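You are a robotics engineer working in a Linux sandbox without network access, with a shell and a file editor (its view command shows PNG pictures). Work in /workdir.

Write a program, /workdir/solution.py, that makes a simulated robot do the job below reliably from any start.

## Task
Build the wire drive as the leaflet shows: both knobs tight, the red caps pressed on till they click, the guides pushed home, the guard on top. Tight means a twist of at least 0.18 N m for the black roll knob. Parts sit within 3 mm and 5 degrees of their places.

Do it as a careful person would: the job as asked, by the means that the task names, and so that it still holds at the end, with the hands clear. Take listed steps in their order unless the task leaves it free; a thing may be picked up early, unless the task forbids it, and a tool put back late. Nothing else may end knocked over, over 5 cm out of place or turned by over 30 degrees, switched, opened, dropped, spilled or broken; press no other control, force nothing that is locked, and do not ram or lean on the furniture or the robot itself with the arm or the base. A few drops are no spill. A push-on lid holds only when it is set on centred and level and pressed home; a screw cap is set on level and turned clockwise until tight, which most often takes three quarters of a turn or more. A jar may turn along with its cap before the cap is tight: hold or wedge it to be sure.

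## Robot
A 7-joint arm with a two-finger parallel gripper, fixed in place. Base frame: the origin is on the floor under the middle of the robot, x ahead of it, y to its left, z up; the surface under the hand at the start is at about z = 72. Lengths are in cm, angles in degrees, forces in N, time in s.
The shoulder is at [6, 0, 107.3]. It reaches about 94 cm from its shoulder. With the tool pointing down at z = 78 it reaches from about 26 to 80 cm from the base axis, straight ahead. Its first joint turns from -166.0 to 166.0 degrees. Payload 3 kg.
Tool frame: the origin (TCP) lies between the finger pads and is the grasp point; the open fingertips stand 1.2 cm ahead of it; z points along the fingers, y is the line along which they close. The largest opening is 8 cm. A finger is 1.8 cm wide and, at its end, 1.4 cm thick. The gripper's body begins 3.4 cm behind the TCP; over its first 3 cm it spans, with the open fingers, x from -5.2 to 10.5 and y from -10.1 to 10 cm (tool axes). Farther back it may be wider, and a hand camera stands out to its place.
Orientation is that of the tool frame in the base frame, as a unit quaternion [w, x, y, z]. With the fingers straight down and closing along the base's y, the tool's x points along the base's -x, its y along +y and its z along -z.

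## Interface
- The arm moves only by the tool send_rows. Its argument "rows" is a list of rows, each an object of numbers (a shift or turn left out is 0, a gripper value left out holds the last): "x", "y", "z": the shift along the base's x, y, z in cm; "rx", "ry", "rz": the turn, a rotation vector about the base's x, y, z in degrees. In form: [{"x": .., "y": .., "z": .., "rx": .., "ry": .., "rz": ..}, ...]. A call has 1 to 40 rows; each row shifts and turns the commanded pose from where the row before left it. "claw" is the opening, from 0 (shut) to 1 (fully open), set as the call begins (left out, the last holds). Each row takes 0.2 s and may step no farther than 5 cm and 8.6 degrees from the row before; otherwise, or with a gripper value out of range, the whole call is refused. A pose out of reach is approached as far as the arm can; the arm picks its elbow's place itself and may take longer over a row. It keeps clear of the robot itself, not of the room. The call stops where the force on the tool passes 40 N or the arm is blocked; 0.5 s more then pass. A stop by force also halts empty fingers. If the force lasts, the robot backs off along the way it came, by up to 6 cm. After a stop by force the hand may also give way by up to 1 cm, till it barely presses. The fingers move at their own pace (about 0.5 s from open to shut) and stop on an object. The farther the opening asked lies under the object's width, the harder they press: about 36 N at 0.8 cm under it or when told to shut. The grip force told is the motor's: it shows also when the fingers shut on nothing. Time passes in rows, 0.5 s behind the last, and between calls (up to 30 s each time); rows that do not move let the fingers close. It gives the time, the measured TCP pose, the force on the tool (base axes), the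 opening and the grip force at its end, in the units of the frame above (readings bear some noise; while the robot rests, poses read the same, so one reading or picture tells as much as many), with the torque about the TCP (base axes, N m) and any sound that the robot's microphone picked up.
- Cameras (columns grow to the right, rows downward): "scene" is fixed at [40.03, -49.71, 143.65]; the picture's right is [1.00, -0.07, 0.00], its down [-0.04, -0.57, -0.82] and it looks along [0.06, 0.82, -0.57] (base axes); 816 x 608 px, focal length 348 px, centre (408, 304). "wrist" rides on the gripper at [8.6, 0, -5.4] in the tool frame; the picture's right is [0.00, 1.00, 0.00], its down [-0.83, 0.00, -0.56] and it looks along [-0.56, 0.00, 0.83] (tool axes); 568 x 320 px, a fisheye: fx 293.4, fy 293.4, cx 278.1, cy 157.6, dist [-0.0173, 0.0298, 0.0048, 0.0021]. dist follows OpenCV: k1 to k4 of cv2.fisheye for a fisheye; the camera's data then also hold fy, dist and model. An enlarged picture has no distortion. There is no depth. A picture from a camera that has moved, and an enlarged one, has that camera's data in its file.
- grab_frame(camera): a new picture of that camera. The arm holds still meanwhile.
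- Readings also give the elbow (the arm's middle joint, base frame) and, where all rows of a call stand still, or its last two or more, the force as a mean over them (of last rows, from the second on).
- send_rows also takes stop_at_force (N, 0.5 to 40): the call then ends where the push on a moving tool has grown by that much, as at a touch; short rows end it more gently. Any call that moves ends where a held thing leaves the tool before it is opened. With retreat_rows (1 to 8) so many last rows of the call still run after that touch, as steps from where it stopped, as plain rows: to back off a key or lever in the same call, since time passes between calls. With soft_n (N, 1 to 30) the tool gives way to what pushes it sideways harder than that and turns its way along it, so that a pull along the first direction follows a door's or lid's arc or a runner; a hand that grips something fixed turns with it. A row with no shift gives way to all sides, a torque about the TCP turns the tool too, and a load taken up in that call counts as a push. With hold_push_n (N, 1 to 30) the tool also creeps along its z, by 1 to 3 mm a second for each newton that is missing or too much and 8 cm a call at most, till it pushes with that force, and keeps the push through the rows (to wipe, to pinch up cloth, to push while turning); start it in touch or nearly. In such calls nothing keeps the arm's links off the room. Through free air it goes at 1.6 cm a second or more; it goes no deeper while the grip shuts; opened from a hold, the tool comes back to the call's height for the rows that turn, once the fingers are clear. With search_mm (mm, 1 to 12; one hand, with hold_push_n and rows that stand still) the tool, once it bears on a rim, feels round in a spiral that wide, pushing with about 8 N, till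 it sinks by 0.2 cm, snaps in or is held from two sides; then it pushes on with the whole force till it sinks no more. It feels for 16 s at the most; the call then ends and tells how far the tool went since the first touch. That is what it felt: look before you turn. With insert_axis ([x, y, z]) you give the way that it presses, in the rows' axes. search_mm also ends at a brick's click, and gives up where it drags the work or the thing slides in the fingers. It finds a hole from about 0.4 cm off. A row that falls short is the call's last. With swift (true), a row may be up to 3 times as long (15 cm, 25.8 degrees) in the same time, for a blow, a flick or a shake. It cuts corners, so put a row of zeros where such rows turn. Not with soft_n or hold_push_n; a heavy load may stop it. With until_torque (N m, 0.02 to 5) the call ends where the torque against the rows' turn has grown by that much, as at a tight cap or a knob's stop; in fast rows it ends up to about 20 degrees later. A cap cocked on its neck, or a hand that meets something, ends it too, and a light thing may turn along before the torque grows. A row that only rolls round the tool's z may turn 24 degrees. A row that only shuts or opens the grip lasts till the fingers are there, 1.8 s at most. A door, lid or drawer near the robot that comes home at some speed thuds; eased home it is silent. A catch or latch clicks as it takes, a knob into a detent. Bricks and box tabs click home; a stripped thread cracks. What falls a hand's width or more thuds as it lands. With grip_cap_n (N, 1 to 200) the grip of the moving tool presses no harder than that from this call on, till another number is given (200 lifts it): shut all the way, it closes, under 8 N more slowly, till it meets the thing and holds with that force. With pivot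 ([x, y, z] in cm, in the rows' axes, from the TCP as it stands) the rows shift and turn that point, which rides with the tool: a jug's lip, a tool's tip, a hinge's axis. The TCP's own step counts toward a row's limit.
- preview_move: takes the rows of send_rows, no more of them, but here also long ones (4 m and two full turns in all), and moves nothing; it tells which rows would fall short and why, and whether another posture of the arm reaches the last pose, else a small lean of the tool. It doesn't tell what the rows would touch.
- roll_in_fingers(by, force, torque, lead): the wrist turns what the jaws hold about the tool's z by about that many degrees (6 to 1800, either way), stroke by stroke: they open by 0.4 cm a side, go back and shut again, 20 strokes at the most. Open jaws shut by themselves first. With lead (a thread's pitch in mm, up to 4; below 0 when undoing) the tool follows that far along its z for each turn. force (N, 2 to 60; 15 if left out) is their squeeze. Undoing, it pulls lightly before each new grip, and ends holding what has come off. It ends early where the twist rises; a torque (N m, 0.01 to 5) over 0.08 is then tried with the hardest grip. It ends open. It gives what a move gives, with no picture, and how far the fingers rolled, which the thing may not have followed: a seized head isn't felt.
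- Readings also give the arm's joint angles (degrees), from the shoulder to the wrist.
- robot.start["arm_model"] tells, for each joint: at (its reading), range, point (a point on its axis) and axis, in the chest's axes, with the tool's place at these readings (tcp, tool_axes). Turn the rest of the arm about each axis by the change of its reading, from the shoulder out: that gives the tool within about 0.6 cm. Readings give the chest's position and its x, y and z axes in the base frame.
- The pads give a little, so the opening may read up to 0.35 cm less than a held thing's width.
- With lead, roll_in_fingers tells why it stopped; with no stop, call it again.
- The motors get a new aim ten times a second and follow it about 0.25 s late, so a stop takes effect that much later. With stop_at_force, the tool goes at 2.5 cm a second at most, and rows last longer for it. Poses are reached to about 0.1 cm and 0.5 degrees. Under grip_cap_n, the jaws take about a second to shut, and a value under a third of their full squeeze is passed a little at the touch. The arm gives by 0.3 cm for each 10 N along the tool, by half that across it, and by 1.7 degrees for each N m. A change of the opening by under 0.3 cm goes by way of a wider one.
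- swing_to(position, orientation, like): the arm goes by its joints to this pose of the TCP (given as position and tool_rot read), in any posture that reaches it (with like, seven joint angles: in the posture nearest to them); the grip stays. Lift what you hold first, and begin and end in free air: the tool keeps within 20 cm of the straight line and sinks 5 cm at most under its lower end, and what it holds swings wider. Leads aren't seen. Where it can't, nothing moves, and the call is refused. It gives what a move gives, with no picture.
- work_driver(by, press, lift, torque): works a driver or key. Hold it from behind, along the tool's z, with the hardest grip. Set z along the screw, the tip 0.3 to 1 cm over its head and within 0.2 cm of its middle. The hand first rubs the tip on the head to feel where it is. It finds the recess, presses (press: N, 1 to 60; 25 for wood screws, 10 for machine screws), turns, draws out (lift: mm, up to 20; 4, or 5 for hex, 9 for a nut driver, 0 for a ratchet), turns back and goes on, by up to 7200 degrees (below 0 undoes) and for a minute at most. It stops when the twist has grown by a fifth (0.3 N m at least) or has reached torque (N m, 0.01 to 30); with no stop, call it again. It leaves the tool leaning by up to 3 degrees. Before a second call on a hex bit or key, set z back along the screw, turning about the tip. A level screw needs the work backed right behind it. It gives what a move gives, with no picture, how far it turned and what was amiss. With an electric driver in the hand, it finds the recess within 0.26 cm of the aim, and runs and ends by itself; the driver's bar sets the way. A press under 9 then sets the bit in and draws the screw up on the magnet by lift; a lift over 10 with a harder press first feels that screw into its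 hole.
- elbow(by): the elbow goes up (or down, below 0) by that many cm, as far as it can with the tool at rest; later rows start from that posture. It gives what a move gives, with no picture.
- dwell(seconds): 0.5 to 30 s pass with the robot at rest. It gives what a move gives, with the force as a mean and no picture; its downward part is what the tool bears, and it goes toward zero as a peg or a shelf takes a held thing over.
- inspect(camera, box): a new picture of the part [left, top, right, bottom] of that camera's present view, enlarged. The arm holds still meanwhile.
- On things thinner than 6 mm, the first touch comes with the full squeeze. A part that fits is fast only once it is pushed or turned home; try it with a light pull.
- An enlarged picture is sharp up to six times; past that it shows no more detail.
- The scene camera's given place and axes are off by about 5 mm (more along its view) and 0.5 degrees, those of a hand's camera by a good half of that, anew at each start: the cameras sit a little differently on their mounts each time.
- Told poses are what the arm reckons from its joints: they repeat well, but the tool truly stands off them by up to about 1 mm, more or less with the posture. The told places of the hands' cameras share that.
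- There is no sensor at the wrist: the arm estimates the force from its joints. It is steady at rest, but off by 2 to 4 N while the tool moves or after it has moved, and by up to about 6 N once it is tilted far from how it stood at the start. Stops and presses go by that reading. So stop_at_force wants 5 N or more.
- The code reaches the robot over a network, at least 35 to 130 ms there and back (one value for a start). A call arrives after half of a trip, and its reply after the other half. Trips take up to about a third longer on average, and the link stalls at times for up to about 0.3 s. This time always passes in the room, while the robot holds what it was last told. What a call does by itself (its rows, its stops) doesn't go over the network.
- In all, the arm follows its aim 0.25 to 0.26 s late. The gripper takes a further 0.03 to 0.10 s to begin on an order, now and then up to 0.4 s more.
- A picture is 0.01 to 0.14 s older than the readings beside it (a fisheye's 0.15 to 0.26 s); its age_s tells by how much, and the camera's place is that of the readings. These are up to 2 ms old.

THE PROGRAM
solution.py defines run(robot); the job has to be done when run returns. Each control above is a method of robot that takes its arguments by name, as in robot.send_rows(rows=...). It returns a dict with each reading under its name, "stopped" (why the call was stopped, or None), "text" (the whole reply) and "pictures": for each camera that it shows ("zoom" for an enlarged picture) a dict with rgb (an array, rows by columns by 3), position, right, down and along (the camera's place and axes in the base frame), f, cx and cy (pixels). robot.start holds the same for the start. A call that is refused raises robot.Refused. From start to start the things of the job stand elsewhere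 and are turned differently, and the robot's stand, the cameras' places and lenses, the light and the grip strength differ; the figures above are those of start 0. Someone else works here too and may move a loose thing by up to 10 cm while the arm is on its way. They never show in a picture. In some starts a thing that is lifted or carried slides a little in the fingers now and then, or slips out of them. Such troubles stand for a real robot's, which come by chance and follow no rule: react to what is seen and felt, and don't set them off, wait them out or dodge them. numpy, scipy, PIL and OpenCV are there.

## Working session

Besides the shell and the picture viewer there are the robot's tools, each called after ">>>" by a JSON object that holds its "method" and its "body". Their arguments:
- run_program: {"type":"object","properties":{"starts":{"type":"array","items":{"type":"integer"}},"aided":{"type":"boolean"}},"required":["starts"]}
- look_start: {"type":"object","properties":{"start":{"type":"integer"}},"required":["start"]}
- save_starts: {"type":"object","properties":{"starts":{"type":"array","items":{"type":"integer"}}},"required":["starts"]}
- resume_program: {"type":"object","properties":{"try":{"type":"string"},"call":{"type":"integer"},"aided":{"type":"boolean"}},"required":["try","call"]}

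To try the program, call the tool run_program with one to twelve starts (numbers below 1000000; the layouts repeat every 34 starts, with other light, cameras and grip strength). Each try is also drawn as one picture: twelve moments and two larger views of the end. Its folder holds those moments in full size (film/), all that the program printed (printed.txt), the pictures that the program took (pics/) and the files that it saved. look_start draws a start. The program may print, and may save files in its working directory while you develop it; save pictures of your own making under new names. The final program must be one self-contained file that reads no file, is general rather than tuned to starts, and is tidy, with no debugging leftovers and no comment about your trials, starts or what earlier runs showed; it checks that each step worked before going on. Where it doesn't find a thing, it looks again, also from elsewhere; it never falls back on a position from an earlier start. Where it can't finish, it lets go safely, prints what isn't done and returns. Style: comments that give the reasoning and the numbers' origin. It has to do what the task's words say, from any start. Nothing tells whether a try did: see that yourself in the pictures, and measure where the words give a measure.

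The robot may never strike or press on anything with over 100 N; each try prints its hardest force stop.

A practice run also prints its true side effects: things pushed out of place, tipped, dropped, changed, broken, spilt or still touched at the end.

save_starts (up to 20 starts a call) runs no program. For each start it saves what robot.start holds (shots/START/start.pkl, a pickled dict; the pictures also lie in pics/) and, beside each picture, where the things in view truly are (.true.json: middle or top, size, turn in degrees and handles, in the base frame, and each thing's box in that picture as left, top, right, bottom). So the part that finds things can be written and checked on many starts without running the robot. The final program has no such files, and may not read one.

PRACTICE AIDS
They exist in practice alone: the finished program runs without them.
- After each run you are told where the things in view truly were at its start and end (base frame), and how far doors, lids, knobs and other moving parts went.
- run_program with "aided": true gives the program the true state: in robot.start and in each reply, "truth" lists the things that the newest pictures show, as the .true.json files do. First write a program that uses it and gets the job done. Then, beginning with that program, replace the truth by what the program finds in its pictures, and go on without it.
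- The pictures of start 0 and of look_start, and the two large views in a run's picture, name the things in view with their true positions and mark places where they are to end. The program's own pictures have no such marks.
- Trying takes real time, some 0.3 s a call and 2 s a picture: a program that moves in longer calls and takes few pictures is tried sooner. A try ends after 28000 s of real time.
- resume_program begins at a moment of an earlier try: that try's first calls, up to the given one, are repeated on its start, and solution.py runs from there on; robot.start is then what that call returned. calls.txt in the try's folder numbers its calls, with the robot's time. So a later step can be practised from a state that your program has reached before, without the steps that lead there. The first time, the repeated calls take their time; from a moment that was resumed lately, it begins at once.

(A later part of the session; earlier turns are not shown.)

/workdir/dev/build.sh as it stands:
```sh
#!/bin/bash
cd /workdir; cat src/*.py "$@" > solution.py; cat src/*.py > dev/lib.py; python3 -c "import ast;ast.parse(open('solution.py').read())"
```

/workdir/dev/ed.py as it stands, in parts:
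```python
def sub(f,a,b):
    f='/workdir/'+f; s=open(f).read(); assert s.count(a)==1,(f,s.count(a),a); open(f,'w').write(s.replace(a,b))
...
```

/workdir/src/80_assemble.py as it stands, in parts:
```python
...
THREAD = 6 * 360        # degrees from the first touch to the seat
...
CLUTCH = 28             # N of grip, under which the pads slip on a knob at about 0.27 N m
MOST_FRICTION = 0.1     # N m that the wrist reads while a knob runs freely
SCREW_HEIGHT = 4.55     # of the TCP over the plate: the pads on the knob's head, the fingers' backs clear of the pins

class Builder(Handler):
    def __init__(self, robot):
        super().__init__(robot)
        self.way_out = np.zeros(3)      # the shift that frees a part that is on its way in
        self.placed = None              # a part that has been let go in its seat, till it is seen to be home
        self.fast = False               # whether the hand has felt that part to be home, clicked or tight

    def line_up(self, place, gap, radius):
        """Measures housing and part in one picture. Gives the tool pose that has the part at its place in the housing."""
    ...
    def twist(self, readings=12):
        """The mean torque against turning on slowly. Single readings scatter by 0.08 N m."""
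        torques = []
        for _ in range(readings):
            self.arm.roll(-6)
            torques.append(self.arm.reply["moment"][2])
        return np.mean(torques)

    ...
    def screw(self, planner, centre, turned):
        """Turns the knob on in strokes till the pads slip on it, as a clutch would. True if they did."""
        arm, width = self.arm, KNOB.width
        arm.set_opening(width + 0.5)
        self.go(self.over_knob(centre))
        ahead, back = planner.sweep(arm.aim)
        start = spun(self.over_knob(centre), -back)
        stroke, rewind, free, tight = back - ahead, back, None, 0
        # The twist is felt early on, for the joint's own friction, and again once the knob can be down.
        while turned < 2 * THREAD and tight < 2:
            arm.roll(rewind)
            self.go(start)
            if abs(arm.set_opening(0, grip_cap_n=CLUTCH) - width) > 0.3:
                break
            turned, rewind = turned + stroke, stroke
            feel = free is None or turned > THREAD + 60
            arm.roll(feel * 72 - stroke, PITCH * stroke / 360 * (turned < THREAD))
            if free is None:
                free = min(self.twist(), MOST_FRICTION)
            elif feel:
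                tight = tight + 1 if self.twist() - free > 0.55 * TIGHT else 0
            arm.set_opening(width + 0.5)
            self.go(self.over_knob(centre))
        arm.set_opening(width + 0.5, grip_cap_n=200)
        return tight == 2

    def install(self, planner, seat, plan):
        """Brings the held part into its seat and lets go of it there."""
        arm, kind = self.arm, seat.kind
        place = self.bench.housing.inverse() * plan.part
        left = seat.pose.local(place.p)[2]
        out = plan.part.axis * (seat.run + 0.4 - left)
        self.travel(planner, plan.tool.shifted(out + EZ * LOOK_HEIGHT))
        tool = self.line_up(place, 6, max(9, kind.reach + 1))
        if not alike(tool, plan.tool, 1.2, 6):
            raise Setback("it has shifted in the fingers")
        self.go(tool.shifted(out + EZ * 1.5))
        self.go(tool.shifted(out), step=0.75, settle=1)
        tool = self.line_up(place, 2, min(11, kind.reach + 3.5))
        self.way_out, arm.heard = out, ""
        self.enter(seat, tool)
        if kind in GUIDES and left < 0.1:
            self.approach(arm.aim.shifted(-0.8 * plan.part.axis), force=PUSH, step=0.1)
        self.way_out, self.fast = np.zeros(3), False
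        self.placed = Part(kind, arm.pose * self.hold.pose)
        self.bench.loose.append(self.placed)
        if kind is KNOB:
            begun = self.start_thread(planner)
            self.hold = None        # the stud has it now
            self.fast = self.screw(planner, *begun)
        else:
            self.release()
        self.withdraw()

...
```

```bash
cd /workdir; cat dev/ed.py; cat > /tmp/e.py <<'EOF'
from ed import *
f='src/80_assemble.py'
sub(f,"MOST_FRICTION = 0.1     # N m that the wrist reads while a knob runs freely\n","")
sub(f,"""        self.fast = False               # whether the hand has felt that part to be home, clicked or tight
""","""        self.fast = False               # whether the hand has felt that part to be home, clicked or tight
        self.friction = None            # the twist that the wrist reads while the present knob runs freely
""")
sub(f,"stroke, rewind, free, tight = back - ahead, back, None, 0","stroke, rewind, tight = back - ahead, back, 0")
sub(f,"feel = free is None or turned > THREAD + 60","feel = self.friction is None or turned > THREAD + 60")
sub(f,"""            if free is None:
                free = min(self.twist(), MOST_FRICTION)
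""","""            if self.friction is None:
                self.friction = self.twist()
""")
sub(f,"self.twist() - free >","self.twist() - self.friction >")
sub(f,"self.way_out, self.fast = np.zeros(3), False","self.way_out, self.fast, self.friction = np.zeros(3), False, None")
EOF
PYTHONPATH=/workdir/dev python3 /tmp/e.py; dev/build.sh dev/aid.py; cat src/55_plan.py
```

```text
def sub(f,a,b):
    f='/workdir/'+f; s=open(f).read(); assert s.count(a)==1,(f,s.count(a),a); open(f,'w').write(s.replace(a,b))
def cut(f,a,z,b):
    """replace from a up to (not including) z"""
    f='/workdir/'+f; s=open(f).read(); i=s.index(a); j=s.index(z,i+1) if z else len(s); open(f,'w').write(s[:i]+b+s[j:])


# ---------------------------------------------------------------------------
# Planning: where the hand fits
# ---------------------------------------------------------------------------

TABLE_TOP = box((-300, 300), (-300, 300), (TABLE - 5, TABLE), 1000)
PICK_PLAY, RELEASE_PLAY = 0.9, 0.35      # how much wider than the part the jaws open
LOOK_HEIGHT = 5.0                        # of the last look above a grasp
MOST_LEAN = 53                           # beyond this the palm meets the table
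PAD_MIDDLE = 0.38                        # along the tool's z
DETOUR = 30                              # a cost above that of any direct way


class Bench:
    """What is known to be on the table."""

    def __init__(self):
        self.table = None       # a frame along the table, half-way between the boards
        self.housing = None
        self.boards = Solid()
        self.leaflet = Solid()
        self.clutter = np.zeros((0, 3))     # columns: x, y, top
        self.loose = []         # parts as last seen; some may turn out to be none
        self.done = []          # seats that hold their parts

    def fitted(self, colour=None):
        return union(seat.solid for seat in self.done if colour in (None, seat.kind.colour)).placed(self.housing)

    @property
    def drive(self):
        return HOUSING.solid.placed(self.housing) + self.fitted()

    @property
    def drive_shape(self):
        """The housing with its fitted parts. Of those only the rolls sit true enough to lend it their edges."""
        rolls = [seat for seat in self.done if seat.kind in (DRIVE_ROLL, PRESSURE_ROLL)]
        return Shape([HOUSING.edges] + [moved_edges(seat.pose, seat.kind.shape.edges) for seat in rolls],
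                     HOUSING.walls, [HOUSING.body] + [seat.solid for seat in self.done])

    def wanted(self, kind):
        return sum(seat.kind is kind and seat not in self.done for seat in SEATS)

    def likeliest(self, kind):
        return sorted((part for part in self.loose if part.kind is kind), key=lambda part: -part.score)

    def believed(self):
        return [part for kind in LOOSE_KINDS + [GUARD] for i, part in enumerate(self.likeliest(kind))
                if i < self.wanted(kind) or part.score > 0.7]

    def obstacles(self, but=None):
        """All that the hand has to keep off. Of the part that it is about to take, that is only the guard's plate."""
        spared = Solid(but.solid.pieces[:1]) if but and but.kind is GUARD else Solid()
        parts = union(part.solid for part in self.believed() if part is not but)
        return self.boards + self.drive + self.leaflet + parts + spared

    def note(self, found, overrule):
        """Takes in new sightings. Of two at one place it keeps the surer, or with `overrule` the new one."""
        for new in found:
            rivals = [old for old in self.loose if np.linalg.norm(old.pose.p - new.pose.p) < 1.6]
            if overrule or all(old.score < new.score for old in rivals):
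                self.loose = [old for old in self.loose if old not in rivals] + [new]


class Relief:
    """The heights of the things on the table, as maps in which their outlines have grown by several margins.
    What clears such a map also has a free way straight up."""
    CELL = 0.1
    MARGINS = 0.1, 0.2, 0.3, 0.6, 1.2

    def __init__(self, solid, columns):
        extent = np.vstack([solid.wire, columns])
        self.corner = extent[:, :2].min(0) - 2
        heights = np.full(self.cells(extent.max(0) + 2), TABLE, np.float32)
        np.maximum.at(heights, tuple(self.cells(columns).T), columns[:, 2])
        heights = cv2.dilate(heights, disc(0.7 / self.CELL))
        for planes, wire in solid.pieces:
            cells = self.cells(wire)
            low, high = cells.min(0), cells.max(0) + 1
            covered = np.zeros(high - low, np.uint8)
            cv2.fillConvexPoly(covered, cv2.convexHull((cells - low)[:, ::-1].astype(np.int32)), 1)
            cells = np.argwhere(covered) + low
            roofs = planes[planes[:, 2] > 0.1]
            tops = -((self.corner + self.CELL * cells) @ roofs[:, :2].T + roofs[:, 3]) / roofs[:, 2]
            heights[tuple(cells.T)] = np.maximum(heights[tuple(cells.T)], tops.min(1))
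        self.maps = {margin: cv2.dilate(heights, disc(round(margin / self.CELL))) for margin in self.MARGINS}
        self.size = np.array(heights.shape)

    def cells(self, points):
        return ((points[..., :2] - self.corner) / self.CELL + 0.5).astype(int)

    def headroom(self, points, *margins):
        """For each margin, the least height above the things of each set of points."""
        cells = np.clip(self.cells(points), 0, self.size - 1)
        index = cells[..., 0] * self.size[1] + cells[..., 1]
        return np.array([(points[..., 2] - self.maps[margin].take(index)).min(-1) for margin in margins])


@dataclass(eq=False)
class Hold:
    """A part in the fingers: its pose in the tool frame and its width there."""
    kind: Kind
    pose: Pose
    width: float
    setbacks: int = 0

    @property
    def solid(self):
        return self.kind.shape.solid.placed(self.pose)

    @property
    def key(self):
        """Alike for holds that differ only by a spin that doesn't change the part."""
        spin = heading(self.pose.R[1]) % self.kind.period if self.kind.period >= 60 else 0
        return (*np.round(self.pose.p, 1), *np.round(self.pose.axis * 20), round(spin / 5), self.width)


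@dataclass(eq=False)
class Plan:
    """A pose for the tool, and the hold with which it takes or lets go there."""
    cost: float
    tool: Pose = None
    hold: Hold = None

    def __lt__(self, other):
        return self.cost < other.cost

    def __bool__(self):
        return bool(np.isfinite(self.cost))

    @property
    def part(self):
        return self.tool * self.hold.pose


class Planner:
    """Chooses poses of the hand that are within reach and clear of the things around.
    Its methods rate whole arrays of poses; an infinite cost rules a pose out."""

    def __init__(self, arm, obstacles, clutter=np.zeros((0, 3))):
        self.arm, self.obstacles, self.relief = arm, obstacles + TABLE_TOP, Relief(obstacles, clutter)

    def effort(self, poses, *shifts):
        """A small cost for leaning and for turning the wrist towards its limits. The arm has to
        reach each pose with its wrist clear, and also the pose moved by each of the shifts."""
        ok, wrist, roll = self.arm.joints.solve(poses)
        for shift in shifts:
            ok &= self.arm.joints.solve(poses.shifted(shift))[0]
        lean, cant = angle_between(poses.axis, -EZ), abs(poses.R[:, 2, 1])
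        ok &= (lean < MOST_LEAN) & (cant < 0.4)
        if ok.any():
            ok[ok] = self.obstacles.distance(wrist[ok]) > 8
        return np.where(ok, lean_cost(lean) + 8 * cant + abs(roll) / 450 + np.maximum(0, abs(roll) - 130) / 10, np.inf)

    def crowding(self, poses, costs, opening, lifts=np.zeros(1)):
        """Adds a cost for coming near things, with a column for each of the lifts."""
        costs, fit = np.add.outer(costs, 0 * lifts), np.isfinite(costs)
        room = np.vstack([self.relief.headroom(poses[fit](finger_skin(opening)), 0.1, 0.2, 0.3, 0.6),
                          self.relief.headroom(poses[fit](PALM_SKIN), 0.3, 0.6, 1.2)])
        needs = np.array([0.12, 0.1, 0.1, 0.1, 0.2, 0.3, 0.8])[:, None, None]
        prices = np.array([np.inf, 2.0, 1.0, 0.3, np.inf, 0.8, 0.3])[:, None, None]
        costs[fit] += np.where(room[..., None] + lifts < needs, prices, 0).sum(0)
        return costs

    def hidden(self, points, poses):
        """The share of the points that the camera would not see from each pose."""
        points = points[self.relief.headroom(points[:, None], 0.1)[0] > 0]
        sights = poses(self.arm.lens.eye)[:, None, None] - points[:, None]
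        rays = points[:, None] + np.linspace(0.02, 1, 40)[:, None] * sights
        return (self.relief.headroom(rays, 0.1)[0] < 0).sum(1) / max(1, len(points))

    def viewpoint(self, point, distances, yaw, pitches=(0, 15, -15, 30, -30)):
        """A pose from which the camera looks freely at the point, its yaw near the one asked."""
        distance, pitch, aside = grid(distances, pitches, np.arange(-180, 180, 30)).T
        R = tool_axes(yaw + aside, pitch)
        poses = Pose(point - (R @ self.arm.lens.camera(np.outer(distance, EZ))[..., None])[..., 0], R)
        costs = self.effort(poses) - lean_cost(abs(pitch))
        costs += (distance - distances[0]) / 4 + abs(pitch - pitches[0]) / 15 + abs(aside) / 90
        costs += 12 * self.hidden(point + np.vstack([ring(r, 0.8, 8)[:, :3] for r in (1.0, 2.5)]), poses)
        costs[self.relief.headroom(poses(np.vstack([PALM_SKIN, finger_skin(FULL_OPENING)])), 1.2)[0] < 1.5] = np.inf
        return Plan(costs.min(), poses[costs.argmin()])

    def route(self, goal, load, opening):
        """Corners of a low way to the goal: up, across in an arch, and down again. It is free for the
        fingers as they are, as they will be, and shut, as they are if their load slips out."""
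        start, joints = self.arm.aim, self.arm.joints
        moving = np.vstack([PALM_SKIN, load] + [finger_skin(width) for width in {self.arm.opening, opening, 0}])

        def eased(pose):
            """The pose moved to a distance from the shoulder at which any lean is in reach."""
            radius = joints.radius(pose.p)
            return pose.shifted((pose.p - joints.shoulder) * [1, 1, 0] * (np.clip(radius, 48, 62) / radius - 1))

        middle = eased(self.arm.blend(eased(start), eased(goal), 0.5))
        options = []
        for via in ([], [middle], [eased(start)], [eased(goal)], [eased(start), middle, eased(goal)]):
            poses = stacked([start] + self.arm.path(start, [*via, goal], 1.5, 3))
            lifts = np.maximum(0, 1.2 - self.relief.headroom(poses(moving), 1.2)[0])
            bends = [0] + [i for i in range(1, len(lifts)) if any(alike(poses[i], pose, 0.01, 0.1) for pose in [*via, goal])]
            corners = sorted(set(arch(lifts) + bends))
            poses = poses.shifted(np.outer(np.interp(np.arange(len(lifts)), arch(lifts), lifts[arch(lifts)]), EZ))
            options.append(((~joints.solve(poses)[0]).sum(), len(options), [poses[i] for i in corners] + [goal]))
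            if not options[-1][0]:
                break
        return min(options)[2]

    # Taking and putting

    def rate_grasps(self, kind, pose, tools, widths, cost=0.0):
        """Plans for those of the tool poses, with their widths across the jaws, that can take the part at its pose."""
        lifts = np.arange(0, 0.95, 0.15)        # taking it with the pads' ends leaves more room
        costs = cost + self.effort(tools, EZ * LOOK_HEIGHT, EZ * 2 * LOOK_HEIGHT)
        fit = np.isfinite(costs)
        costs[fit] += 3 * self.hidden(pose(0.7 * kind.outline[::6]) + EZ * 0.6, tools[fit].shifted(EZ * LOOK_HEIGHT))
        for width in set(widths):
            table = self.crowding(tools, np.where(widths == width, costs, np.inf), width + PICK_PLAY, lifts)
            table[PAD_MIDDLE - np.outer(tools.axis[:, 2], lifts) > 1.15] = np.inf
            # Shutting, the fingers must not catch on what the part lies on.
            fit = np.isfinite(table).any(1)
            room = self.relief.headroom(tools[fit](finger_skin(width)), 0.1)[0]
            table[fit] += np.where(room[:, None] + lifts < 0.12, np.inf, 0)
            for i, j in np.argwhere(np.isfinite(table)):
                tool = tools[i].shifted(EZ * lifts[j])
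                poor_grip = 2.5 * lifts[j] ** 2 + 2 * (width - kind.width)
                yield Plan(table[i, j] + poor_grip, tool, Hold(kind, tool.inverse() * pose, width))

    def grasps(self, part):
        """The ways to take a part with the jaws closing square across its axis."""
        kind = part.kind
        pitches = np.arange(-175, 181, 2.5 if kind in GUIDES else 5)
        spin, pitch = grid(np.arange(0, 360, {BLOCK: 90, DRIVE_ROLL: 5}.get(kind, 10)), pitches).T
        R = tool_axes(spin, pitch)
        widths = np.where((kind is BLOCK) & (spin % 180 > 0), 2 * BLOCK_SPANS[0][1], kind.width)
        for pose in [part.pose, part.pose * Pose(R=about(EX, 180))][:1 + kind.reversible]:
            for rank, grip in enumerate(kind.grips):
                if not kind.reversible or pose.axis[2] > -0.3:
                    hands = Pose(EZ * grip - PAD_MIDDLE * R[..., 2], R)
                    yield from self.rate_grasps(kind, pose, pose * hands, widths, 0.6 * rank)

    def pinches(self, part):
        """Makeshift ways to take it from any side, good enough to bring it out of a corner."""
        R = tool_axes(*grid(np.arange(0, 360, 10), np.arange(-50, 51, 5)).T)
        for along in (0, -0.35, 0.35):
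            point = part.pose(EZ * along * part.kind.half_height)
            widths = np.ceil(8 * abs((part.solid.wire - point) @ R[..., 1].T).max(0)) / 4
            yield from self.rate_grasps(part.kind, part.pose, Pose(point - PAD_MIDDLE * R[..., 2], R), widths)

    def pick(self, part, seat, housing):
        """The grasp from which the part goes best into its seat. Failing that, one from which it can
        be put down upright, or on its side, to be taken anew; each such step down costs a DETOUR."""
        rank = 0
        for ways, tilts in ((self.grasps, [None, *part.kind.rests]), (self.pinches, part.kind.rests)):
            grasps = sorted(ways(part))
            for tilt in tilts:
                best, known = Plan(np.inf), {}
                for grasp in grasps:
                    if grasp.cost > best.cost - 0.3:
                        break
                    hold, key = grasp.hold, grasp.hold.key
                    if key not in known:
                        known[key] = self.leans(hold, tilt)[0].min() if rank else self.seating(hold, seat, housing, 0.1).cost
                    best = min(best, Plan(grasp.cost + known[key], grasp.tool, hold))
                if best:
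                    return Plan(best.cost + DETOUR * rank, best.tool, best.hold)
                rank += 1
        return Plan(np.inf)

    def seating(self, hold, seat, housing, doubt=0.0):
        """The best pose of the hand for letting go of the part in its seat. It leaves room for that doubt about the hold."""
        kind, goal = hold.kind, housing * seat.pose
        # A knob has to sit on the wrist's own axis to be screwed on; the others may be a little askew.
        if kind not in (*GUIDES, GUARD) and angle_between(hold.pose.axis, -EZ) > (4 if kind is KNOB else 26):
            return Plan(np.inf)
        tools = spun(goal, np.arange(0, 360, kind.period if kind.period >= 60 else 2.5)) * hold.pose.inverse()
        entry = (seat.run + 0.4 + doubt) * goal.axis
        drops, opening = np.linspace(0, seat.drop, 7), hold.width + RELEASE_PLAY
        costs = self.effort(tools, entry, entry + EZ * LOOK_HEIGHT)
        if kind is KNOB:        # the first stroke should be a long one, for the thread to catch
            costs += np.maximum(0, self.arm.joints.solve(tools)[2] + 70) / 40
        if kind in GUIDES:
            # The palm passes the posts only leaning outwards. Where the arm is too short
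            # for that, the guide is put in part of the way.
            costs = np.hstack([self.crowding(tools.shifted((drop - doubt) * goal.axis), costs + 4 * drop ** 0.5, opening)
                               for drop in drops])
        else:
            costs = self.crowding(tools, costs, opening, drops)
        costs += 2 * drops
        i, j = np.unravel_index(costs.argmin(), costs.shape)
        return Plan(costs[i, j], tools[i].shifted(goal.axis * drops[j]), hold)

    def pressing(self, seat, housing, run):
        """The best pose and opening of the empty hand in which, coming from `run` out, it touches the part's
        outer end once that is home: with its tips, astride the shaft if there is one, or a guide with their side."""
        home = housing * seat.pose
        if seat.kind in GUIDES:
            R = tool_axes(*grid(housing.yaw + np.array([0, 180]), np.arange(-30, 31, 2)).T)
            touch = 0.7 * R[..., 2] - np.outer(0.9 + 0.6 * abs(R[..., 2] @ home.axis), home.axis)
        else:
            R = tool_axes(np.arange(0, 360, 5))
            touch = 1.2 * R[..., 2]
        tools = Pose(home(EZ * seat.kind.half_height) - touch, R)
        opening = 1.8 if seat.kind in (WASHER, DRIVE_ROLL, PRESSURE_ROLL) else 0.0
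        costs = self.effort(tools, run * home.axis, run * home.axis + EZ * LOOK_HEIGHT)
        costs = self.crowding(tools.shifted(0.1 * home.axis), costs, opening)[:, 0]
        costs += abs(wrap(tool_yaw(R) - tool_yaw(self.arm.aim.R))) / 90
        return Plan(costs.min(), tools[costs.argmin()]), opening

    def sweep(self, tool):
        """How far the upright hand can turn about itself from this pose: clockwise (below 0) and back."""
        limits = []
        for sign in (-1, 1):
            angles = sign * np.arange(0, 300, 5)
            free = self.relief.headroom((level(np.tile(tool.p, (60, 1)), angles) * Pose(R=tool.R))(PALM_SKIN), 0.6)[0] > 0.2
            free &= sign * (angles - self.arm.joints.solve(tool)[2]) < 140
            limits.append(angles[max(0, np.argmin(free) - 1)])
        return limits

    def leans(self, hold, tilt):
        """Costs and poses of the hand that put the part on a bare table at the origin, to settle at that tilt."""
        tools = Pose(np.zeros((35, 3)), tool_axes(0, np.arange(-51, 52, 3)))
        lowest = [tools(points)[..., 2].min(1) for points in (hold.solid.wire, finger_skin(0), PALM.wire)]
        height = np.max([0.08 - lowest[0], 0.15 - lowest[1], 0.3 - lowest[2]], 0)
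        fall = height + lowest[0]
        off = abs(angle_between((tools * hold.pose).axis, EZ) - tilt) / hold.kind.steady
        costs = 4 * off ** 2 + 6 * fall + lean_cost(angle_between(tools.axis, -EZ))
        return np.where((off <= 1) & (fall < 0.4), costs, np.inf), tools.shifted(np.outer(height, EZ) - tools(hold.pose.p) * [1, 1, 0])

    def clearings(self, table):
        """Flat, free spots on the table and the boards, the roomiest first."""
        spots = table(grid(np.arange(-30, 30.1, 1.5), np.arange(-12, 15.1, 1.5), [0]))
        spots[:, 2] -= self.relief.headroom(spots[:, None], 0.1)[0]

        def rises(radius, margin):
            return -self.relief.headroom((spots[:, None] + ring(radius, 0, 24)[:, :3])[:, :, None], margin)[0]

        flat = (spots[:, 2] < BOARD_TOP + 0.1) & (abs(np.hstack([rises(r, 0.3) for r in (0.7, 1.4, 2.1)])).max(1) < 0.05)
        crowded = sum(np.clip(rises(radius, 1.2).max(1) / radius, 0, 1) for radius in (2.4, 4, 6, 9))
        costs = crowded + abs(self.arm.joints.radius(spots) - 56) / 16
        chosen = []
        for spot in spots[flat][np.argsort(costs[flat])]:
            if all(np.linalg.norm(spot - other) > 4 for other in chosen):
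                chosen.append(spot)
        return np.array(chosen[:12]).reshape(-1, 3)

    def restings(self, hold, tilt, table):
        """Plans for putting the part down at that tilt, the best first; one for each spot and quarter turn."""
        costs, tools = self.leans(hold, tilt)
        lean, spots = tools[costs.argmin()], self.clearings(table)
        if not np.isfinite(costs.min()) or not len(spots):
            return []
        spot, yaw = grid(np.arange(len(spots)), np.arange(0, 360, 15)).T
        tools = level(spots[spot], yaw) * lean
        costs = self.effort(tools, EZ * LOOK_HEIGHT, EZ * 2 * LOOK_HEIGHT) + 0.15 * spot
        costs = self.crowding(tools, costs, hold.width + 2 * PICK_PLAY).reshape(-1, 6)
        best = [Plan(row.min(), tools[6 * i + row.argmin()], hold) for i, row in enumerate(costs)]
        return sorted(filter(None, best))


def lean_cost(angle):
    return angle / 50 + (angle / 45) ** 2


def arch(heights):
    """The indices at which a string stretched over the heights rests on them."""
    corners = [0]
    while corners[-1] < len(heights) - 1:
        rest = heights[corners[-1] + 1:] - heights[corners[-1]]
        slopes = rest / np.arange(1, len(rest) + 1)
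        corners.append(len(heights) - 1 - int(np.argmax(slopes[::-1] > slopes.max() - 0.02)))
    return corners
```

>>> {"method": "run_program", "body": {"starts": [103,105,112,116,122,125]}}

```text
start 103: the program ran to its end; ended at 924 s after 620 calls; force stops 0; side effects: drive inlet is still touched; picture: runs/023_start103/film.png
truly, at the start (base frame, cm): wire drive housing middle [46.2, 48.5, 78.1], turned 41.0 degrees; brass thrust washer middle [20.6, 57.0, 74.2], turned -42.0 degrees; blue drive roll middle [14.0, 55.2, 72.6], turned -35.0 degrees; black pressure roll middle [60.3, 19.3, 73.9], turned 39.0 degrees; brass thrust washer middle [26.8, 51.4, 74.2], turned -42.0 degrees; blue drive roll middle [36.3, 34.2, 72.6], turned -134.0 degrees; black pressure roll middle [44.9, 30.5, 72.6], turned -165.0 degrees; white inlet guide middle [34.4, 71.6, 73.9], turned 47.0 degrees; brass outlet guide middle [58.6, 28.5, 73.9], turned -135.0 degrees; brass guide block middle [52.7, 63.6, 73.9], turned 48.0 degrees; amber guard middle [66.5, 36.1, 75.2], turned -45.0 degrees; black roll knob middle [42.3, 75.5, 73.4], turned -133.0 degrees; red axle cap middle [24.0, 44.4, 72.7], turned 21.0 degrees; black roll knob middle [60.0, 55.1, 73.4], turned -94.0 degrees; red axle cap middle [57.6, 42.8, 72.7], turned 57.0 degrees; guard board middle [61.5, 31.1, 73.1], turned -45.0 degrees
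truly, at the end (base frame, cm): wire drive housing middle [46.2, 48.5, 78.1], turned 39.0 degrees; blue drive roll middle [46.6, 42.5, 79.2], turned -22.0 degrees; black pressure roll middle [44.1, 45.6, 79.2], turned -162.0 degrees; blue drive roll middle [51.9, 46.8, 79.2], turned -141.0 degrees; black pressure roll middle [49.3, 49.9, 79.2], turned -151.0 degrees; white inlet guide middle [42.3, 41.6, 79.2], turned 146.0 degrees; brass outlet guide middle [58.6, 28.5, 73.9], turned -135.0 degrees; brass guide block middle [48.0, 46.2, 79.1], turned 39.0 degrees; amber guard middle [66.5, 36.1, 75.2], turned -45.0 degrees; black roll knob middle [51.9, 46.8, 81.2], turned -126.0 degrees; red axle cap middle [49.3, 49.9, 80.5], turned -3.0 degrees; black roll knob middle [46.6, 42.5, 81.2], turned -167.0 degrees; red axle cap middle [44.1, 45.7, 80.5], turned 54.0 degrees; roll board middle [30.4, 61.6, 73.3], turned -42.0 degrees; guard board middle [61.5, 31.1, 73.1], turned -45.0 degrees; wire drive leaflet middle [76.0, 63.9, 85.3], turned -50.0 degrees
                                                                                                                                                                                                                                                                                                                                                                                                                                                                                                                                                                                                                                                                                                                                                                                                                                                                                                                                                                                                                                                                                                                                                                                                                                                                                                                                                                         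                                                                                                                                                                                                                                                                                                                                                                                                                                                                                                                                                                                                                                                                                                                                                                                                                                                                                                                                                                                                                                                 
END 11 done; [(11, 'it is not home'), (11, 'it was not found'), (11, 'the fingers met something'), (11, 'the fingers met something'), (11, 'the fingers met something')]

start 105: the program ran to its end; ended at 869 s after 695 calls; force stops 0; side effects: none; picture: runs/023_start105/film.png
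truly, at the start (base frame, cm): wire drive housing middle [19.6, 57.2, 78.1], turned -24.0 degrees; brass thrust washer middle [-11.9, 40.6, 74.2], turned 1.0 degrees; blue drive roll middle [-17.4, 42.4, 73.3], turned -26.0 degrees; black pressure roll middle [33.7, 37.2, 73.8], turned 167.0 degrees; brass thrust washer middle [-3.5, 40.7, 74.2], turned 1.0 degrees; blue drive roll middle [-1.0, 55.7, 73.8], turned 91.0 degrees; black pressure roll middle [34.7, 66.8, 72.6], turned -95.0 degrees; white inlet guide middle [-11.8, 60.7, 73.9], turned 90.0 degrees; brass outlet guide middle [41.3, 46.6, 73.9], turned -90.0 degrees; brass guide block middle [15.5, 38.2, 73.9], turned 69.0 degrees; amber guard middle [41.5, 57.5, 75.2], turned 0.0 degrees; black roll knob middle [-5.3, 49.5, 74.6], turned -168.0 degrees; red axle cap middle [19.6, 41.2, 72.7], turned -126.0 degrees; black roll knob middle [-1.2, 33.4, 73.2], turned -180.0 degrees; red axle cap middle [42.0, 37.7, 73.9], turned 149.0 degrees; roll board middle [-7.8, 50.7, 73.3], turned 1.0 degrees
truly, at the end (base frame, cm): wire drive housing middle [19.6, 56.9, 78.1], turned -25.0 degrees; blue drive roll middle [20.6, 51.0, 79.2], turned -25.0 degrees; black pressure roll middle [16.2, 57.6, 79.2], turned 135.0 degrees; blue drive roll middle [14.4, 53.9, 79.2], turned 34.0 degrees; black pressure roll middle [22.3, 54.7, 79.2], turned -104.0 degrees; white inlet guide middle [11.8, 57.4, 79.2], turned 155.0 degrees; brass outlet guide middle [25.0, 51.2, 79.2], turned -130.0 degrees; brass guide block middle [18.4, 54.3, 79.1], turned 155.0 degrees; amber guard middle [18.4, 54.3, 84.4], turned -25.0 degrees; black roll knob middle [14.4, 53.9, 81.2], turned -166.0 degrees; red axle cap middle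 [22.3, 54.7, 80.7], turned -42.0 degrees; black roll knob middle [20.6, 51.0, 81.2], turned -1.0 degrees; red axle cap middle [16.2, 57.6, 80.5], turned 171.0 degrees; guard board middle [41.5, 50.5, 73.1], turned 0.0 degrees; wire drive leaflet middle [22.3, 84.4, 85.3], turned 9.0 degrees; roll board middle [-7.8, 50.7, 73.3], turned 1.0 degrees
                                                                                                                                                                                                                                                                                                                                                                                                                                                                                                                                                                                                                                                                                                                                                                                                                                                                                                                                                                                                                                                                                                                                                                                                                                                                                                                                                                                                                                                                                                                                                                                                                                                                                                                                                                                                                                                                                                                                                                                                                                                                                                                                 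                                                                                                                                                                                                                                                                                                                                                                                     
END 14 done; [(1, 'it has tipped in the fingers'), (12, 'it was not found')]

start 112: the program ran to its end; ended at 842 s after 654 calls; force stops 0; side effects: none; picture: runs/023_start112/film.png
truly, at the start (base frame, cm): wire drive housing middle [14.3, 59.2, 78.1], turned -11.0 degrees; brass thrust washer middle [-12.7, 50.5, 74.2], turned 0.0 degrees; blue drive roll middle [-8.2, 64.1, 73.8], turned -38.0 degrees; black pressure roll middle [25.3, 76.9, 72.6], turned 9.0 degrees; brass thrust washer middle [-4.3, 50.5, 74.2], turned 0.0 degrees; blue drive roll middle [-17.4, 76.5, 72.6], turned 72.0 degrees; black pressure roll middle [36.9, 47.0, 73.5], turned 178.0 degrees; white inlet guide middle [-12.3, 70.6, 73.9], turned 90.0 degrees; brass outlet guide middle [37.0, 57.1, 73.9], turned -92.0 degrees; brass guide block middle [0.6, 46.0, 73.9], turned -171.0 degrees; amber guard middle [37.6, 68.0, 75.2], turned -2.0 degrees; black roll knob middle [4.3, 49.8, 73.3], turned 87.0 degrees; red axle cap middle [26.5, 45.7, 72.7], turned -75.0 degrees; black roll knob middle [12.0, 76.2, 73.4], turned 121.0 degrees; red axle cap middle [42.9, 43.6, 72.7], turned 70.0 degrees; roll board middle [-8.5, 60.5, 73.3], turned 0.0 degrees
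truly, at the end (base frame, cm): wire drive housing middle [14.3, 58.8, 78.1], turned -15.0 degrees; blue drive roll middle [9.8, 54.9, 79.2], turned 165.0 degrees; black pressure roll middle [17.3, 57.1, 79.2], turned -23.0 degrees; blue drive roll middle [16.3, 53.2, 79.2], turned 105.0 degrees; black pressure roll middle [10.8, 58.8, 79.2], turned 178.0 degrees; white inlet guide middle [6.5, 57.9, 79.2], turned 90.0 degrees; brass outlet guide middle [20.6, 54.2, 79.2], turned -127.0 degrees; brass guide block middle [13.5, 56.0, 79.1], turned 165.0 degrees; amber guard middle [13.5, 56.0, 84.4], turned -15.0 degrees; black roll knob middle [16.3, 53.2, 81.2], turned 139.0 degrees; red axle cap middle [17.3, 57.1, 80.5], turned 31.0 degrees; black roll knob middle [9.7, 54.9, 81.2], turned 148.0 degrees; red axle cap middle [10.8, 58.9, 80.5], turned -12.0 degrees; roll board middle [-8.5, 60.5, 73.3], turned 0.0 degrees; guard board middle [37.3, 61.1, 73.1], turned -2.0 degrees; wire drive leaflet middle [12.8, 95.4, 85.3], turned -13.0 degrees
                                                                                                                                                                                                                                                                                                                                                                                                                                                                                                                                                                                                                                                                                                                                                                                                                                                                                                                                                                                                                                                                                                                                                                                                                                                                                                                                                                                  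                                                                                                                                                                                                                                                                                                                                                                                                                                                                                                                                                                                                                                                                                                                                                                                                                                                                                                                                                                                                                                                                                                                                                                                                 
END 14 done; []

start 116: the program ran to its end; ended at 887 s after 602 calls; force stops 0; side effects: none; picture: runs/023_start116/film.png
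truly, at the start (base frame, cm): wire drive housing middle [30.7, 59.1, 78.1], turned 2.0 degrees; brass thrust washer middle [3.8, 43.5, 74.2], turned 1.0 degrees; blue drive roll middle [-1.7, 53.0, 73.4], turned -119.0 degrees; black pressure roll middle [37.2, 40.5, 72.6], turned -60.0 degrees; brass thrust washer middle [12.2, 43.7, 74.2], turned 1.0 degrees; blue drive roll middle [16.8, 69.2, 72.6], turned -122.0 degrees; black pressure roll middle [52.6, 43.7, 73.8], turned 129.0 degrees; white inlet guide middle [3.7, 63.6, 73.9], turned 91.0 degrees; brass outlet guide middle [52.3, 51.4, 73.9], turned -90.0 degrees; brass guide block middle [15.8, 58.3, 75.1], turned -79.0 degrees; amber guard middle [52.4, 62.3, 75.2], turned 0.0 degrees; black roll knob middle [28.5, 45.6, 73.4], turned -63.0 degrees; red axle cap middle [48.9, 70.9, 72.7], turned 143.0 degrees; black roll knob middle [4.9, 71.3, 73.3], turned -2.0 degrees; red axle cap middle [47.2, 38.4, 72.7], turned 4.0 degrees; roll board middle [7.8, 53.6, 73.3], turned 1.0 degrees
truly, at the end (base frame, cm): wire drive housing middle [30.7, 58.9, 78.1], turned 0.0 degrees; blue drive roll middle [34.1, 54.0, 79.2], turned 60.0 degrees; black pressure roll middle [34.1, 58.0, 79.2], turned -44.0 degrees; blue drive roll middle [27.3, 54.0, 79.2], turned 119.0 degrees; black pressure roll middle [27.3, 58.1, 79.2], turned -177.0 degrees; white inlet guide middle [3.7, 63.6, 73.9], turned 91.0 degrees; brass outlet guide middle [52.3, 51.4, 73.9], turned -90.0 degrees; brass guide block middle [30.7, 56.0, 79.1], turned 0.0 degrees; amber guard middle [52.4, 62.3, 75.2], turned 0.0 degrees; black roll knob middle [34.1, 54.0, 81.2], turned -20.0 degrees; red axle cap middle [48.9, 70.9, 72.7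], turned 143.0 degrees; black roll knob middle [27.3, 54.0, 81.2], turned -166.0 degrees; red axle cap middle [27.3, 58.1, 80.7], turned -18.0 degrees; guard board middle [52.4, 55.3, 73.1], turned 0.0 degrees; blue work t-shirt middle [74.2, 58.2, 76.8], its own corners (two of the hem, then the upper outer ends) [[64.8, 57.4, 72.8], [75.2, 60.1, 72.6], [66.2, 45.3, 73.6], [67.3, 64.2, 72.5]], the middle of its top edge [85.3, 55.0, 72.9], 12% lying open; grey laundry tray middle [75.0, 56.0, 75.0], turned -90.0 degrees
                                                                                                                                                                                                                                                                                                                                                                                                                                                                                                                                                                                                                                                                                                                                                                                                                                                                                                                                                                                                                                                                                                                                                                                                                                                                                                                                                                                                                                                                                                                                                                                                                                                                                                                                                                                                                                                                                                                                                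                                                                                                                                                                                                                                                                                                                                                                                  
END 10 done; [(1, 'it has tipped in the fingers'), (9, 'the fingers missed it'), (10, 'the hand cannot get at it'), (10, 'the hand cannot get at it'), (10, 'the hand did not get there'), (10, 'the hand cannot get at it'), (10, 'the hand cannot get at it')]

start 122: the program ran to its end; ended at 908 s after 614 calls; force stops 0; side effects: none; picture: runs/023_start122/film.png
truly, at the start (base frame, cm): wire drive housing middle [29.4, 62.3, 78.1], turned 14.0 degrees; brass thrust washer middle [2.3, 45.5, 74.2], turned 0.0 degrees; blue drive roll middle [26.0, 44.6, 72.6], turned -36.0 degrees; black pressure roll middle [47.7, 43.5, 73.8], turned 94.0 degrees; brass thrust washer middle [10.7, 45.5, 74.2], turned 0.0 degrees; blue drive roll middle [16.9, 43.1, 73.2], turned -70.0 degrees; black pressure roll middle [57.6, 47.8, 74.0], turned 56.0 degrees; white inlet guide middle [2.7, 65.6, 73.9], turned 90.0 degrees; brass outlet guide middle [50.1, 52.5, 73.9], turned -89.0 degrees; brass guide block middle [1.3, 59.7, 75.1], turned 146.0 degrees; amber guard middle [50.0, 63.4, 75.2], turned 1.0 degrees; black roll knob middle [3.2, 71.7, 73.4], turned 173.0 degrees; red axle cap middle [48.0, 72.7, 72.7], turned -97.0 degrees; black roll knob middle [13.9, 61.6, 74.6], turned -34.0 degrees; red axle cap middle [40.8, 43.1, 72.7], turned -49.0 degrees
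truly, at the end (base frame, cm): wire drive housing middle [29.4, 62.2, 78.1], turned 11.0 degrees; blue drive roll middle [27.1, 56.7, 79.2], turned 9.0 degrees; black pressure roll middle [26.3, 60.7, 79.2], turned 111.0 degrees; blue drive roll middle [33.7, 58.1, 79.2], turned 131.0 degrees; black pressure roll middle [32.9, 62.1, 79.2], turned -177.0 degrees; white inlet guide middle [2.7, 65.6, 73.9], turned 90.0 degrees; brass outlet guide middle [50.1, 52.5, 73.9], turned -89.0 degrees; brass guide block middle [30.0, 59.4, 79.1], turned -169.0 degrees; amber guard middle [50.0, 63.4, 75.2], turned 1.0 degrees; black roll knob middle [33.7, 58.0, 81.2], turned -1.0 degrees; red axle cap middle [48.0, 72.7, 72.7], turned -97.0 degrees; black roll knob middle [27.1, 56.7, 81.2], turned -27.0 degrees; red axle cap middle [26.3, 60.7, 80.5], turned 33.0 degrees; guard board middle [50.1, 56.4, 73.1], turned 1.0 degrees; blue work t-shirt middle [74.2, 58.3, 76.8], its own corners (two of the hem, then the upper outer ends) [[64.8, 57.4, 72.8], [75.2, 60.2, 72.6], [66.1, 45.4, 73.6], [67.3, 64.2, 72.5]], the middle of its top edge [85.2, 55.0, 72.9], 12% lying open; grey laundry tray middle [75.0, 56.0, 75.0], turned -90.0 degrees
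                                                                                                                                                                                                                                                                                                                                                                                                                                                                                                                                                                                                                                                                                                                                                                                                                                                                                                                                                                                                                                                                                                                                                                                                                                                                                                                                                                                                                                                                                                                                                                                                                                                                                                                                                                                                                                                                                                                                                                                                                                                                                                                                                                                                                                                                                                                                                                    
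END 10 done; [(0, 'it slipped in the fingers'), (10, 'the hand cannot get at it'), (10, 'the hand cannot get at it'), (10, 'the hand cannot get at it'), (10, 'the hand cannot get at it'), (10, 'the hand cannot get at it')]

start 125: the program ran to its end; ended at 847 s after 666 calls; force stops 0; side effects: none; picture: runs/023_start125/film.png
truly, at the start (base frame, cm): wire drive housing middle [25.7, 65.3, 78.1], turned 1.0 degrees; brass thrust washer middle [0.1, 48.1, 74.2], turned 6.0 degrees; blue drive roll middle [13.1, 60.8, 73.3], turned 174.0 degrees; black pressure roll middle [32.1, 44.3, 72.6], turned -65.0 degrees; brass thrust washer middle [8.4, 49.0, 74.2], turned 6.0 degrees; blue drive roll middle [20.2, 46.5, 72.6], turned 66.0 degrees; black pressure roll middle [44.5, 43.8, 72.6], turned 116.0 degrees; white inlet guide middle [-1.6, 68.1, 73.9], turned 96.0 degrees; brass outlet guide middle [46.9, 58.0, 73.9], turned -91.0 degrees; brass guide block middle [13.3, 75.2, 73.9], turned 118.0 degrees; amber guard middle [47.2, 68.9, 75.2], turned -1.0 degrees; black roll knob middle [0.7, 57.3, 74.6], turned 144.0 degrees; red axle cap middle [36.8, 59.3, 72.9], turned 84.0 degrees; black roll knob middle [7.4, 71.5, 74.6], turned -34.0 degrees; red axle cap middle [28.6, 77.5, 72.7], turned 152.0 degrees; roll board middle [3.3, 58.5, 73.3], turned 6.0 degrees
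truly, at the end (base frame, cm): wire drive housing middle [25.6, 65.2, 78.1], turned 0.0 degrees; blue drive roll middle [29.0, 60.3, 79.2], turned -180.0 degrees; black pressure roll middle [29.0, 64.3, 79.2], turned -68.0 degrees; blue drive roll middle [22.2, 60.3, 79.2], turned 120.0 degrees; black pressure roll middle [22.2, 64.3, 79.2], turned 101.0 degrees; white inlet guide middle [18.3, 62.3, 79.2], turned -169.0 degrees; brass outlet guide middle [33.0, 62.3, 79.2], turned -105.0 degrees; brass guide block middle [25.6, 62.3, 79.1], turned -180.0 degrees; amber guard middle [25.6, 62.3, 84.4], turned 0.0 degrees; black roll knob middle [22.2, 60.3, 81.2], turned 158.0 degrees; red axle cap middle [22.2, 64.3, 80.5], turned -24.0 degrees; black roll knob middle [29.0, 60.3, 81.2], turned -21.0 degrees; red axle cap middle [29.0, 64.3, 80.7], turned 35.0 degrees; guard board middle [47.1, 61.9, 73.1], turned -1.0 degrees; roll board middle [3.3, 58.5, 73.3], turned 6.0 degrees; wire drive leaflet middle [24.6, 94.1, 85.3], turned 0.0 degrees
                                                                                                                                                                                                                                                                                                                                                                                                                                                                                                                                                                                                                                                                                                                                                                                                                                                                                                                                                                                                                                                                                                                                                                                                                                                                                                                                                                                  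                                                                                                                                                                                                                                                                                                                                                                                                                                                                                                                                                                                                                                                                                                                                                                                                                                                                                                                                                                                                                                                                                                                               
END 14 done; [(4, 'it slipped in the fingers'), (7, 'it slipped in the fingers')]
```

```bash
cd /workdir; cat dev/lg.sh; dev/lg.sh 023 103 '=== 11' 75 230
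```

```text
#!/bin/bash
# lg.sh run start from-pattern nlines [width]  (plain moves are left out unless ALL=1)
f=/workdir/runs/$1_start$2/printed.txt
awk -v p="$3" 'index($0,p){f=1} f' $f | sed -e 's/  */ /g' -e "s/'//g" -e 's/\[ /[/g' -e 's/ \]/]/g' -e 's/stops so far: [0-9]*, the hardest at [0-9]* N,* *//' -e 's/np.float64//g' -e 's/: the force on the tool changed.*//' -e 's/ M \[[^]]*\]//' -e 's/send_rows //' | grep -v '| \[\]$' | grep -v "trying again" | head -$4 | cut -c1-${5:-200}
[668.6] === 11 white inlet guide 
[671.1] found #84 0.6s [(whiguide, 0.81, [34.36, 71.57, 73.94], 90)]
[671.1] plan 3.72 [32.584 73.183 75.071] yaw -222 lean 7 [2.232 -0. 1.43] askew 83 1.7s
[681.3] hold #86 a=0.79 open 1.34 [2.259 -0.026 1.396] axis [-0.995 0.007 -0.098] spin -179.9
[681.3] grip 40.4
[681.3] seating 1.46 yaw 180 drop 0.0
[685.0] hold #87 a=0.77 open 1.34 [2.231 -0.03 1.444] axis [-0.994 0.008 -0.11] spin -180.0
[685.0] housing #87 True a=0.76 [47.956 46.119 78.137] [-0.3 -0.1 38.9]
[687.4] hold #88 a=0.76 open 1.34 [2.16 -0.03 1.492] axis [-0.994 0.009 -0.113] spin 180.0
[687.4] housing #88 True a=0.73 [47.922 46.136 78.137] [-0.3 -0.1 38.9]
[691.6] proud 1.88 F [-0.8 -0.1 -1.5]
[694.0] proud 0.18 F [-1.3 -1. -0.6]
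[694.0] entered white inlet guide | 0.017 -0.022
[696.1] n=9 {stop_at_force: 13} -> [40.43 40.22 80.32] err [-0.504 -0.428 -0.024] F [-0.4 0.2 -0.2] op 1.34 | [stopped in row 8
[699.0] housing #89 True a=0.66 [47.954 46.146 78.137] [-0.3 -0.1 38.8]
[699.0] seated #89 a=0.60 [-0.003 -0.006 -0.067] [0.7 -0.5 -0.]
[706.0] n=10 {stop_at_force: 13} -> [39.93 39.71 79.81] err [-0.314 -0.241 -0.036] F [-0.2 -0.1 -0.4] op 0.0 | [stopped in row 10
[708.9] pressed True 
[708.9] housing #90 True a=0.67 [47.929 46.117 78.137] [-0.3 -0.1 38.8]
[708.9] seated #90 a=0.41 [0. -0.011 0.037] [0.7 -0.5 -0.]
[715.7] n=10 {stop_at_force: 13} -> [39.97 39.69 79.81] err [-0.249 -0.233 -0.036] F [-1.1 -0.2 0.2] op 0.0 | [stopped in row 10
[718.6] pressed True 
[718.6] housing #91 True a=0.68 [47.936 46.131 78.137] [-0.3 -0.1 38.8]
[718.6] seated #91 a=0.44 [0. -0.016 0.04] [0.5 -0.4 -0.]
[718.6] SETBACK it is not home
[718.6] === 11 white inlet guide 
[724.9] found #92 6.9s []
[733.5] found #93 14.1s [(whiguide, 0.58, [60.16, 68.22, 72.74], 90), (brawasher, 0.47, [37.79, 84.42, 72.94], 35), (whiguide, 0.43, [55.02, 70.63, 72.75], 90), (whiguide, 0.4, [58.06, 70.54, 72.74], 90), (blaknob, 0.39, [50.04, 4
[750.6] found #94 1.6s []
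[753.9] found #95 5.8s [(whiguide, 0.57, [77.46, 47.6, 72.75], 90), (whiguide, 0.56, [74.98, 50.57, 72.75], 90), (whiguide, 0.5, [70.5, 56.01, 72.75], 90), (whiguide, 0.47, [80.9, 43.49, 72.75], 90), (blaknob, 0.45, [82.96, 32.33,
[762.4] found #96 2.0s []
[766.5] found #97 3.0s [(whiguide, 0.5, [62.44, 65.37, 72.75], 90), (whiguide, 0.43, [68.84, 57.91, 72.75], 90), (whiguide, 0.37, [56.65, 72.53, 72.75], 90)]
[772.2] found #98 1.8s [(whiguide, 0.38, [74.47, 51.21, 72.75], 90)]
[775.8] found #99 7.5s [(whiguide, 0.57, [77.7, 47.42, 72.75], 90), (whiguide, 0.53, [81.01, 43.45, 72.75], 90), (whiguide, 0.49, [75.02, 50.65, 72.75], 90), (whiguide, 0.46, [71.8, 54.49, 72.75], 90), (blaknob, 0.37, [82.81, 32.8
[785.0] found #100 1.4s [(whiguide, 0.36, [74.48, 50.89, 72.93], 89)]
[788.1] found #101 8.1s [(whiguide, 0.51, [77.63, 47.43, 72.75], 90), (whiguide, 0.49, [75.4, 50.07, 72.75], 90), (whiguide, 0.45, [80.91, 43.46, 72.75], 90), (brablock, 0.42, [74.66, 33.81, 75.08], 0), (whiguide, 0.41, [70.26, 56
[797.9] found #102 1.3s []
[814.3] shape GUARD a=0.82 [66.434 36.058 75.059] [-0.2 0.2 -45.1] 3.4 s
[814.3] found #103 12.7s [(whiguide, 0.66, [39.05, 44.03, 78.95], 90), (whiguide, 0.59, [39.4, 46.07, 78.95], 90), (blaknob, 0.57, [39.3, 54.55, 77.29], 85), (blaknob, 0.56, [38.48, 45.14, 74.46], 77), (brablock, 0.52, [36.96, 86.
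[814.3] found #104 12.9s [(blaknob, 0.56, [40.7, 55.59, 77.46], 85), (whiguide, 0.54, [49.66, 54.44, 78.95], 90), (blaknob, 0.47, [43.15, 50.43, 77.58], 88), (whiguide, 0.47, [60.16, 68.21, 72.75], 90), (whiguide, 0.44, [56.8, 72.
[814.3] found #105 20.9s [(whiguide, 0.64, [46.82, 38.84, 78.95], 90), (whiguide, 0.6, [52.34, 43.26, 78.95], 90), (whiguide, 0.58, [49.53, 40.97, 78.95], 90), (whiguide, 0.58, [76.16, 49.12, 72.75], 90), (blaknob, 0.49, [30.86, 3
[814.3] found #106 15.3s [(braguide, 0.68, [58.27, 28.28, 73.95], 90), (whiguide, 0.63, [44.05, 37.93, 78.95], 90), (whiguide, 0.57, [53.78, 44.44, 78.95], 90), (whiguide, 0.57, [41.9, 41.44, 78.95], 90), (whiguide, 0.52, [47.89, 
[814.3] found #107 14.5s [(braguide, 0.7, [58.42, 28.24, 73.95], 90), (whiguide, 0.57, [76.29, 48.67, 72.75], 90), (blaroll, 0.44, [83.24, 33.36, 73.57], 34), (blaknob, 0.44, [71.32, 19.79, 73.65], 23), (blaknob, 0.41, [73.08, 25.
[814.3] found #108 18.0s [(braguide, 0.78, [58.76, 28.64, 73.95], 90), (blaknob, 0.57, [82.69, 32.91, 73.63], 21), (brablock, 0.52, [68.68, 27.55, 75.08], 0), (whiguide, 0.48, [67.92, 59.26, 72.75], 90), (whiguide, 0.46, [77.3, 47
[814.3] survey 100 s white [178. 177. 174.] [(brablock, 0.52, [68.7, 27.6, 75.1]), (blaknob, 0.49, [30.9, 34.2, 73.2]), (whiguide, 0.66, [39.1, 44.0, 78.9]), (whiguide, 0.64, [46.8, 38.8, 78.9]), (braguide, 0.78, [58.8, 28.6, 73.9
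[814.3] SETBACK it was not found
[814.3] === 11 white inlet guide 
[847.8] found #109 7.8s []
[858.3] found #110 11.6s [(blaknob, 0.62, [44.75, 37.56, 73.22], 90), (whiguide, 0.52, [43.44, 38.07, 78.95], 90), (whiguide, 0.5, [46.82, 38.58, 78.95], 90), (whiguide, 0.46, [62.53, 65.37, 72.75], 90), (whiguide, 0.45, [58.76, 6
[873.2] found #111 8.0s [(whiguide, 0.44, [39.01, 44.27, 78.95], 90), (whiguide, 0.4, [44.63, 39.16, 78.95], 90), (blaknob, 0.4, [38.53, 45.39, 74.47], 70)]
[873.2] plan 68.86 [39.01 44.274 80.077] yaw 20 lean 0 [0. 0. 1.13] askew 90 28.8s
[887.3] n=8 {stop_at_force: 8} -> [38.92 44.26 81.01] err [-0.09 -0.014 0.933] F [1. 0.4 -0.1] op 5.66 | [stopped in row 8
[887.3] SETBACK the fingers met something
[887.3] === 11 white inlet guide 
[892.2] found #113 7.4s [(whiguide, 0.38, [40.87, 53.54, 77.5], 83)]
[892.2] plan 68.86 [39.01 44.274 80.077] yaw 20 lean 0 [0. 0. 1.13] askew 90 8.2s
[904.8] n=8 {stop_at_force: 8} -> [38.98 44.23 80.97] err [-0.03 -0.044 0.893] F [0.6 -1.2 0.2] op 5.66 | [stopped in row 8
[904.8] SETBACK the fingers met something
[904.8] === 11 white inlet guide 
[911.5] found #115 5.9s []
[911.5] plan 68.86 [39.01 44.274 80.077] yaw 20 lean 0 [0. 0. 1.13] askew 90 6.8s
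[924.5] n=8 {stop_at_force: 8} -> [38.98 44.29 81.01] err [-0.03 0.016 0.933] F [0.1 1.6 1.9] op 5.66 | [stopped in row 8
[924.5] SETBACK the fingers met something
[924.5] CRASH Traceback (most recent call last):
 File "solution.py", line 2264, in run
 else: _run(robot)
 ~~~~^^^^^^^
 File "solution.py", line 2145, in run
 if not builder.build(seat):
 ~~~~~~~~~~~~~^^^^^^
 File "solution.py", line 2117, in build
 self.attempt(seat)
 ~~~~~~~~~~~~^^^^^^
 File "solution.py", line 2244, in _attempt
 if sum(n==len(b.bench.done) for n,_ in SETBACKS)>=MAXSET: raise KeyError("too many setbacks")
```

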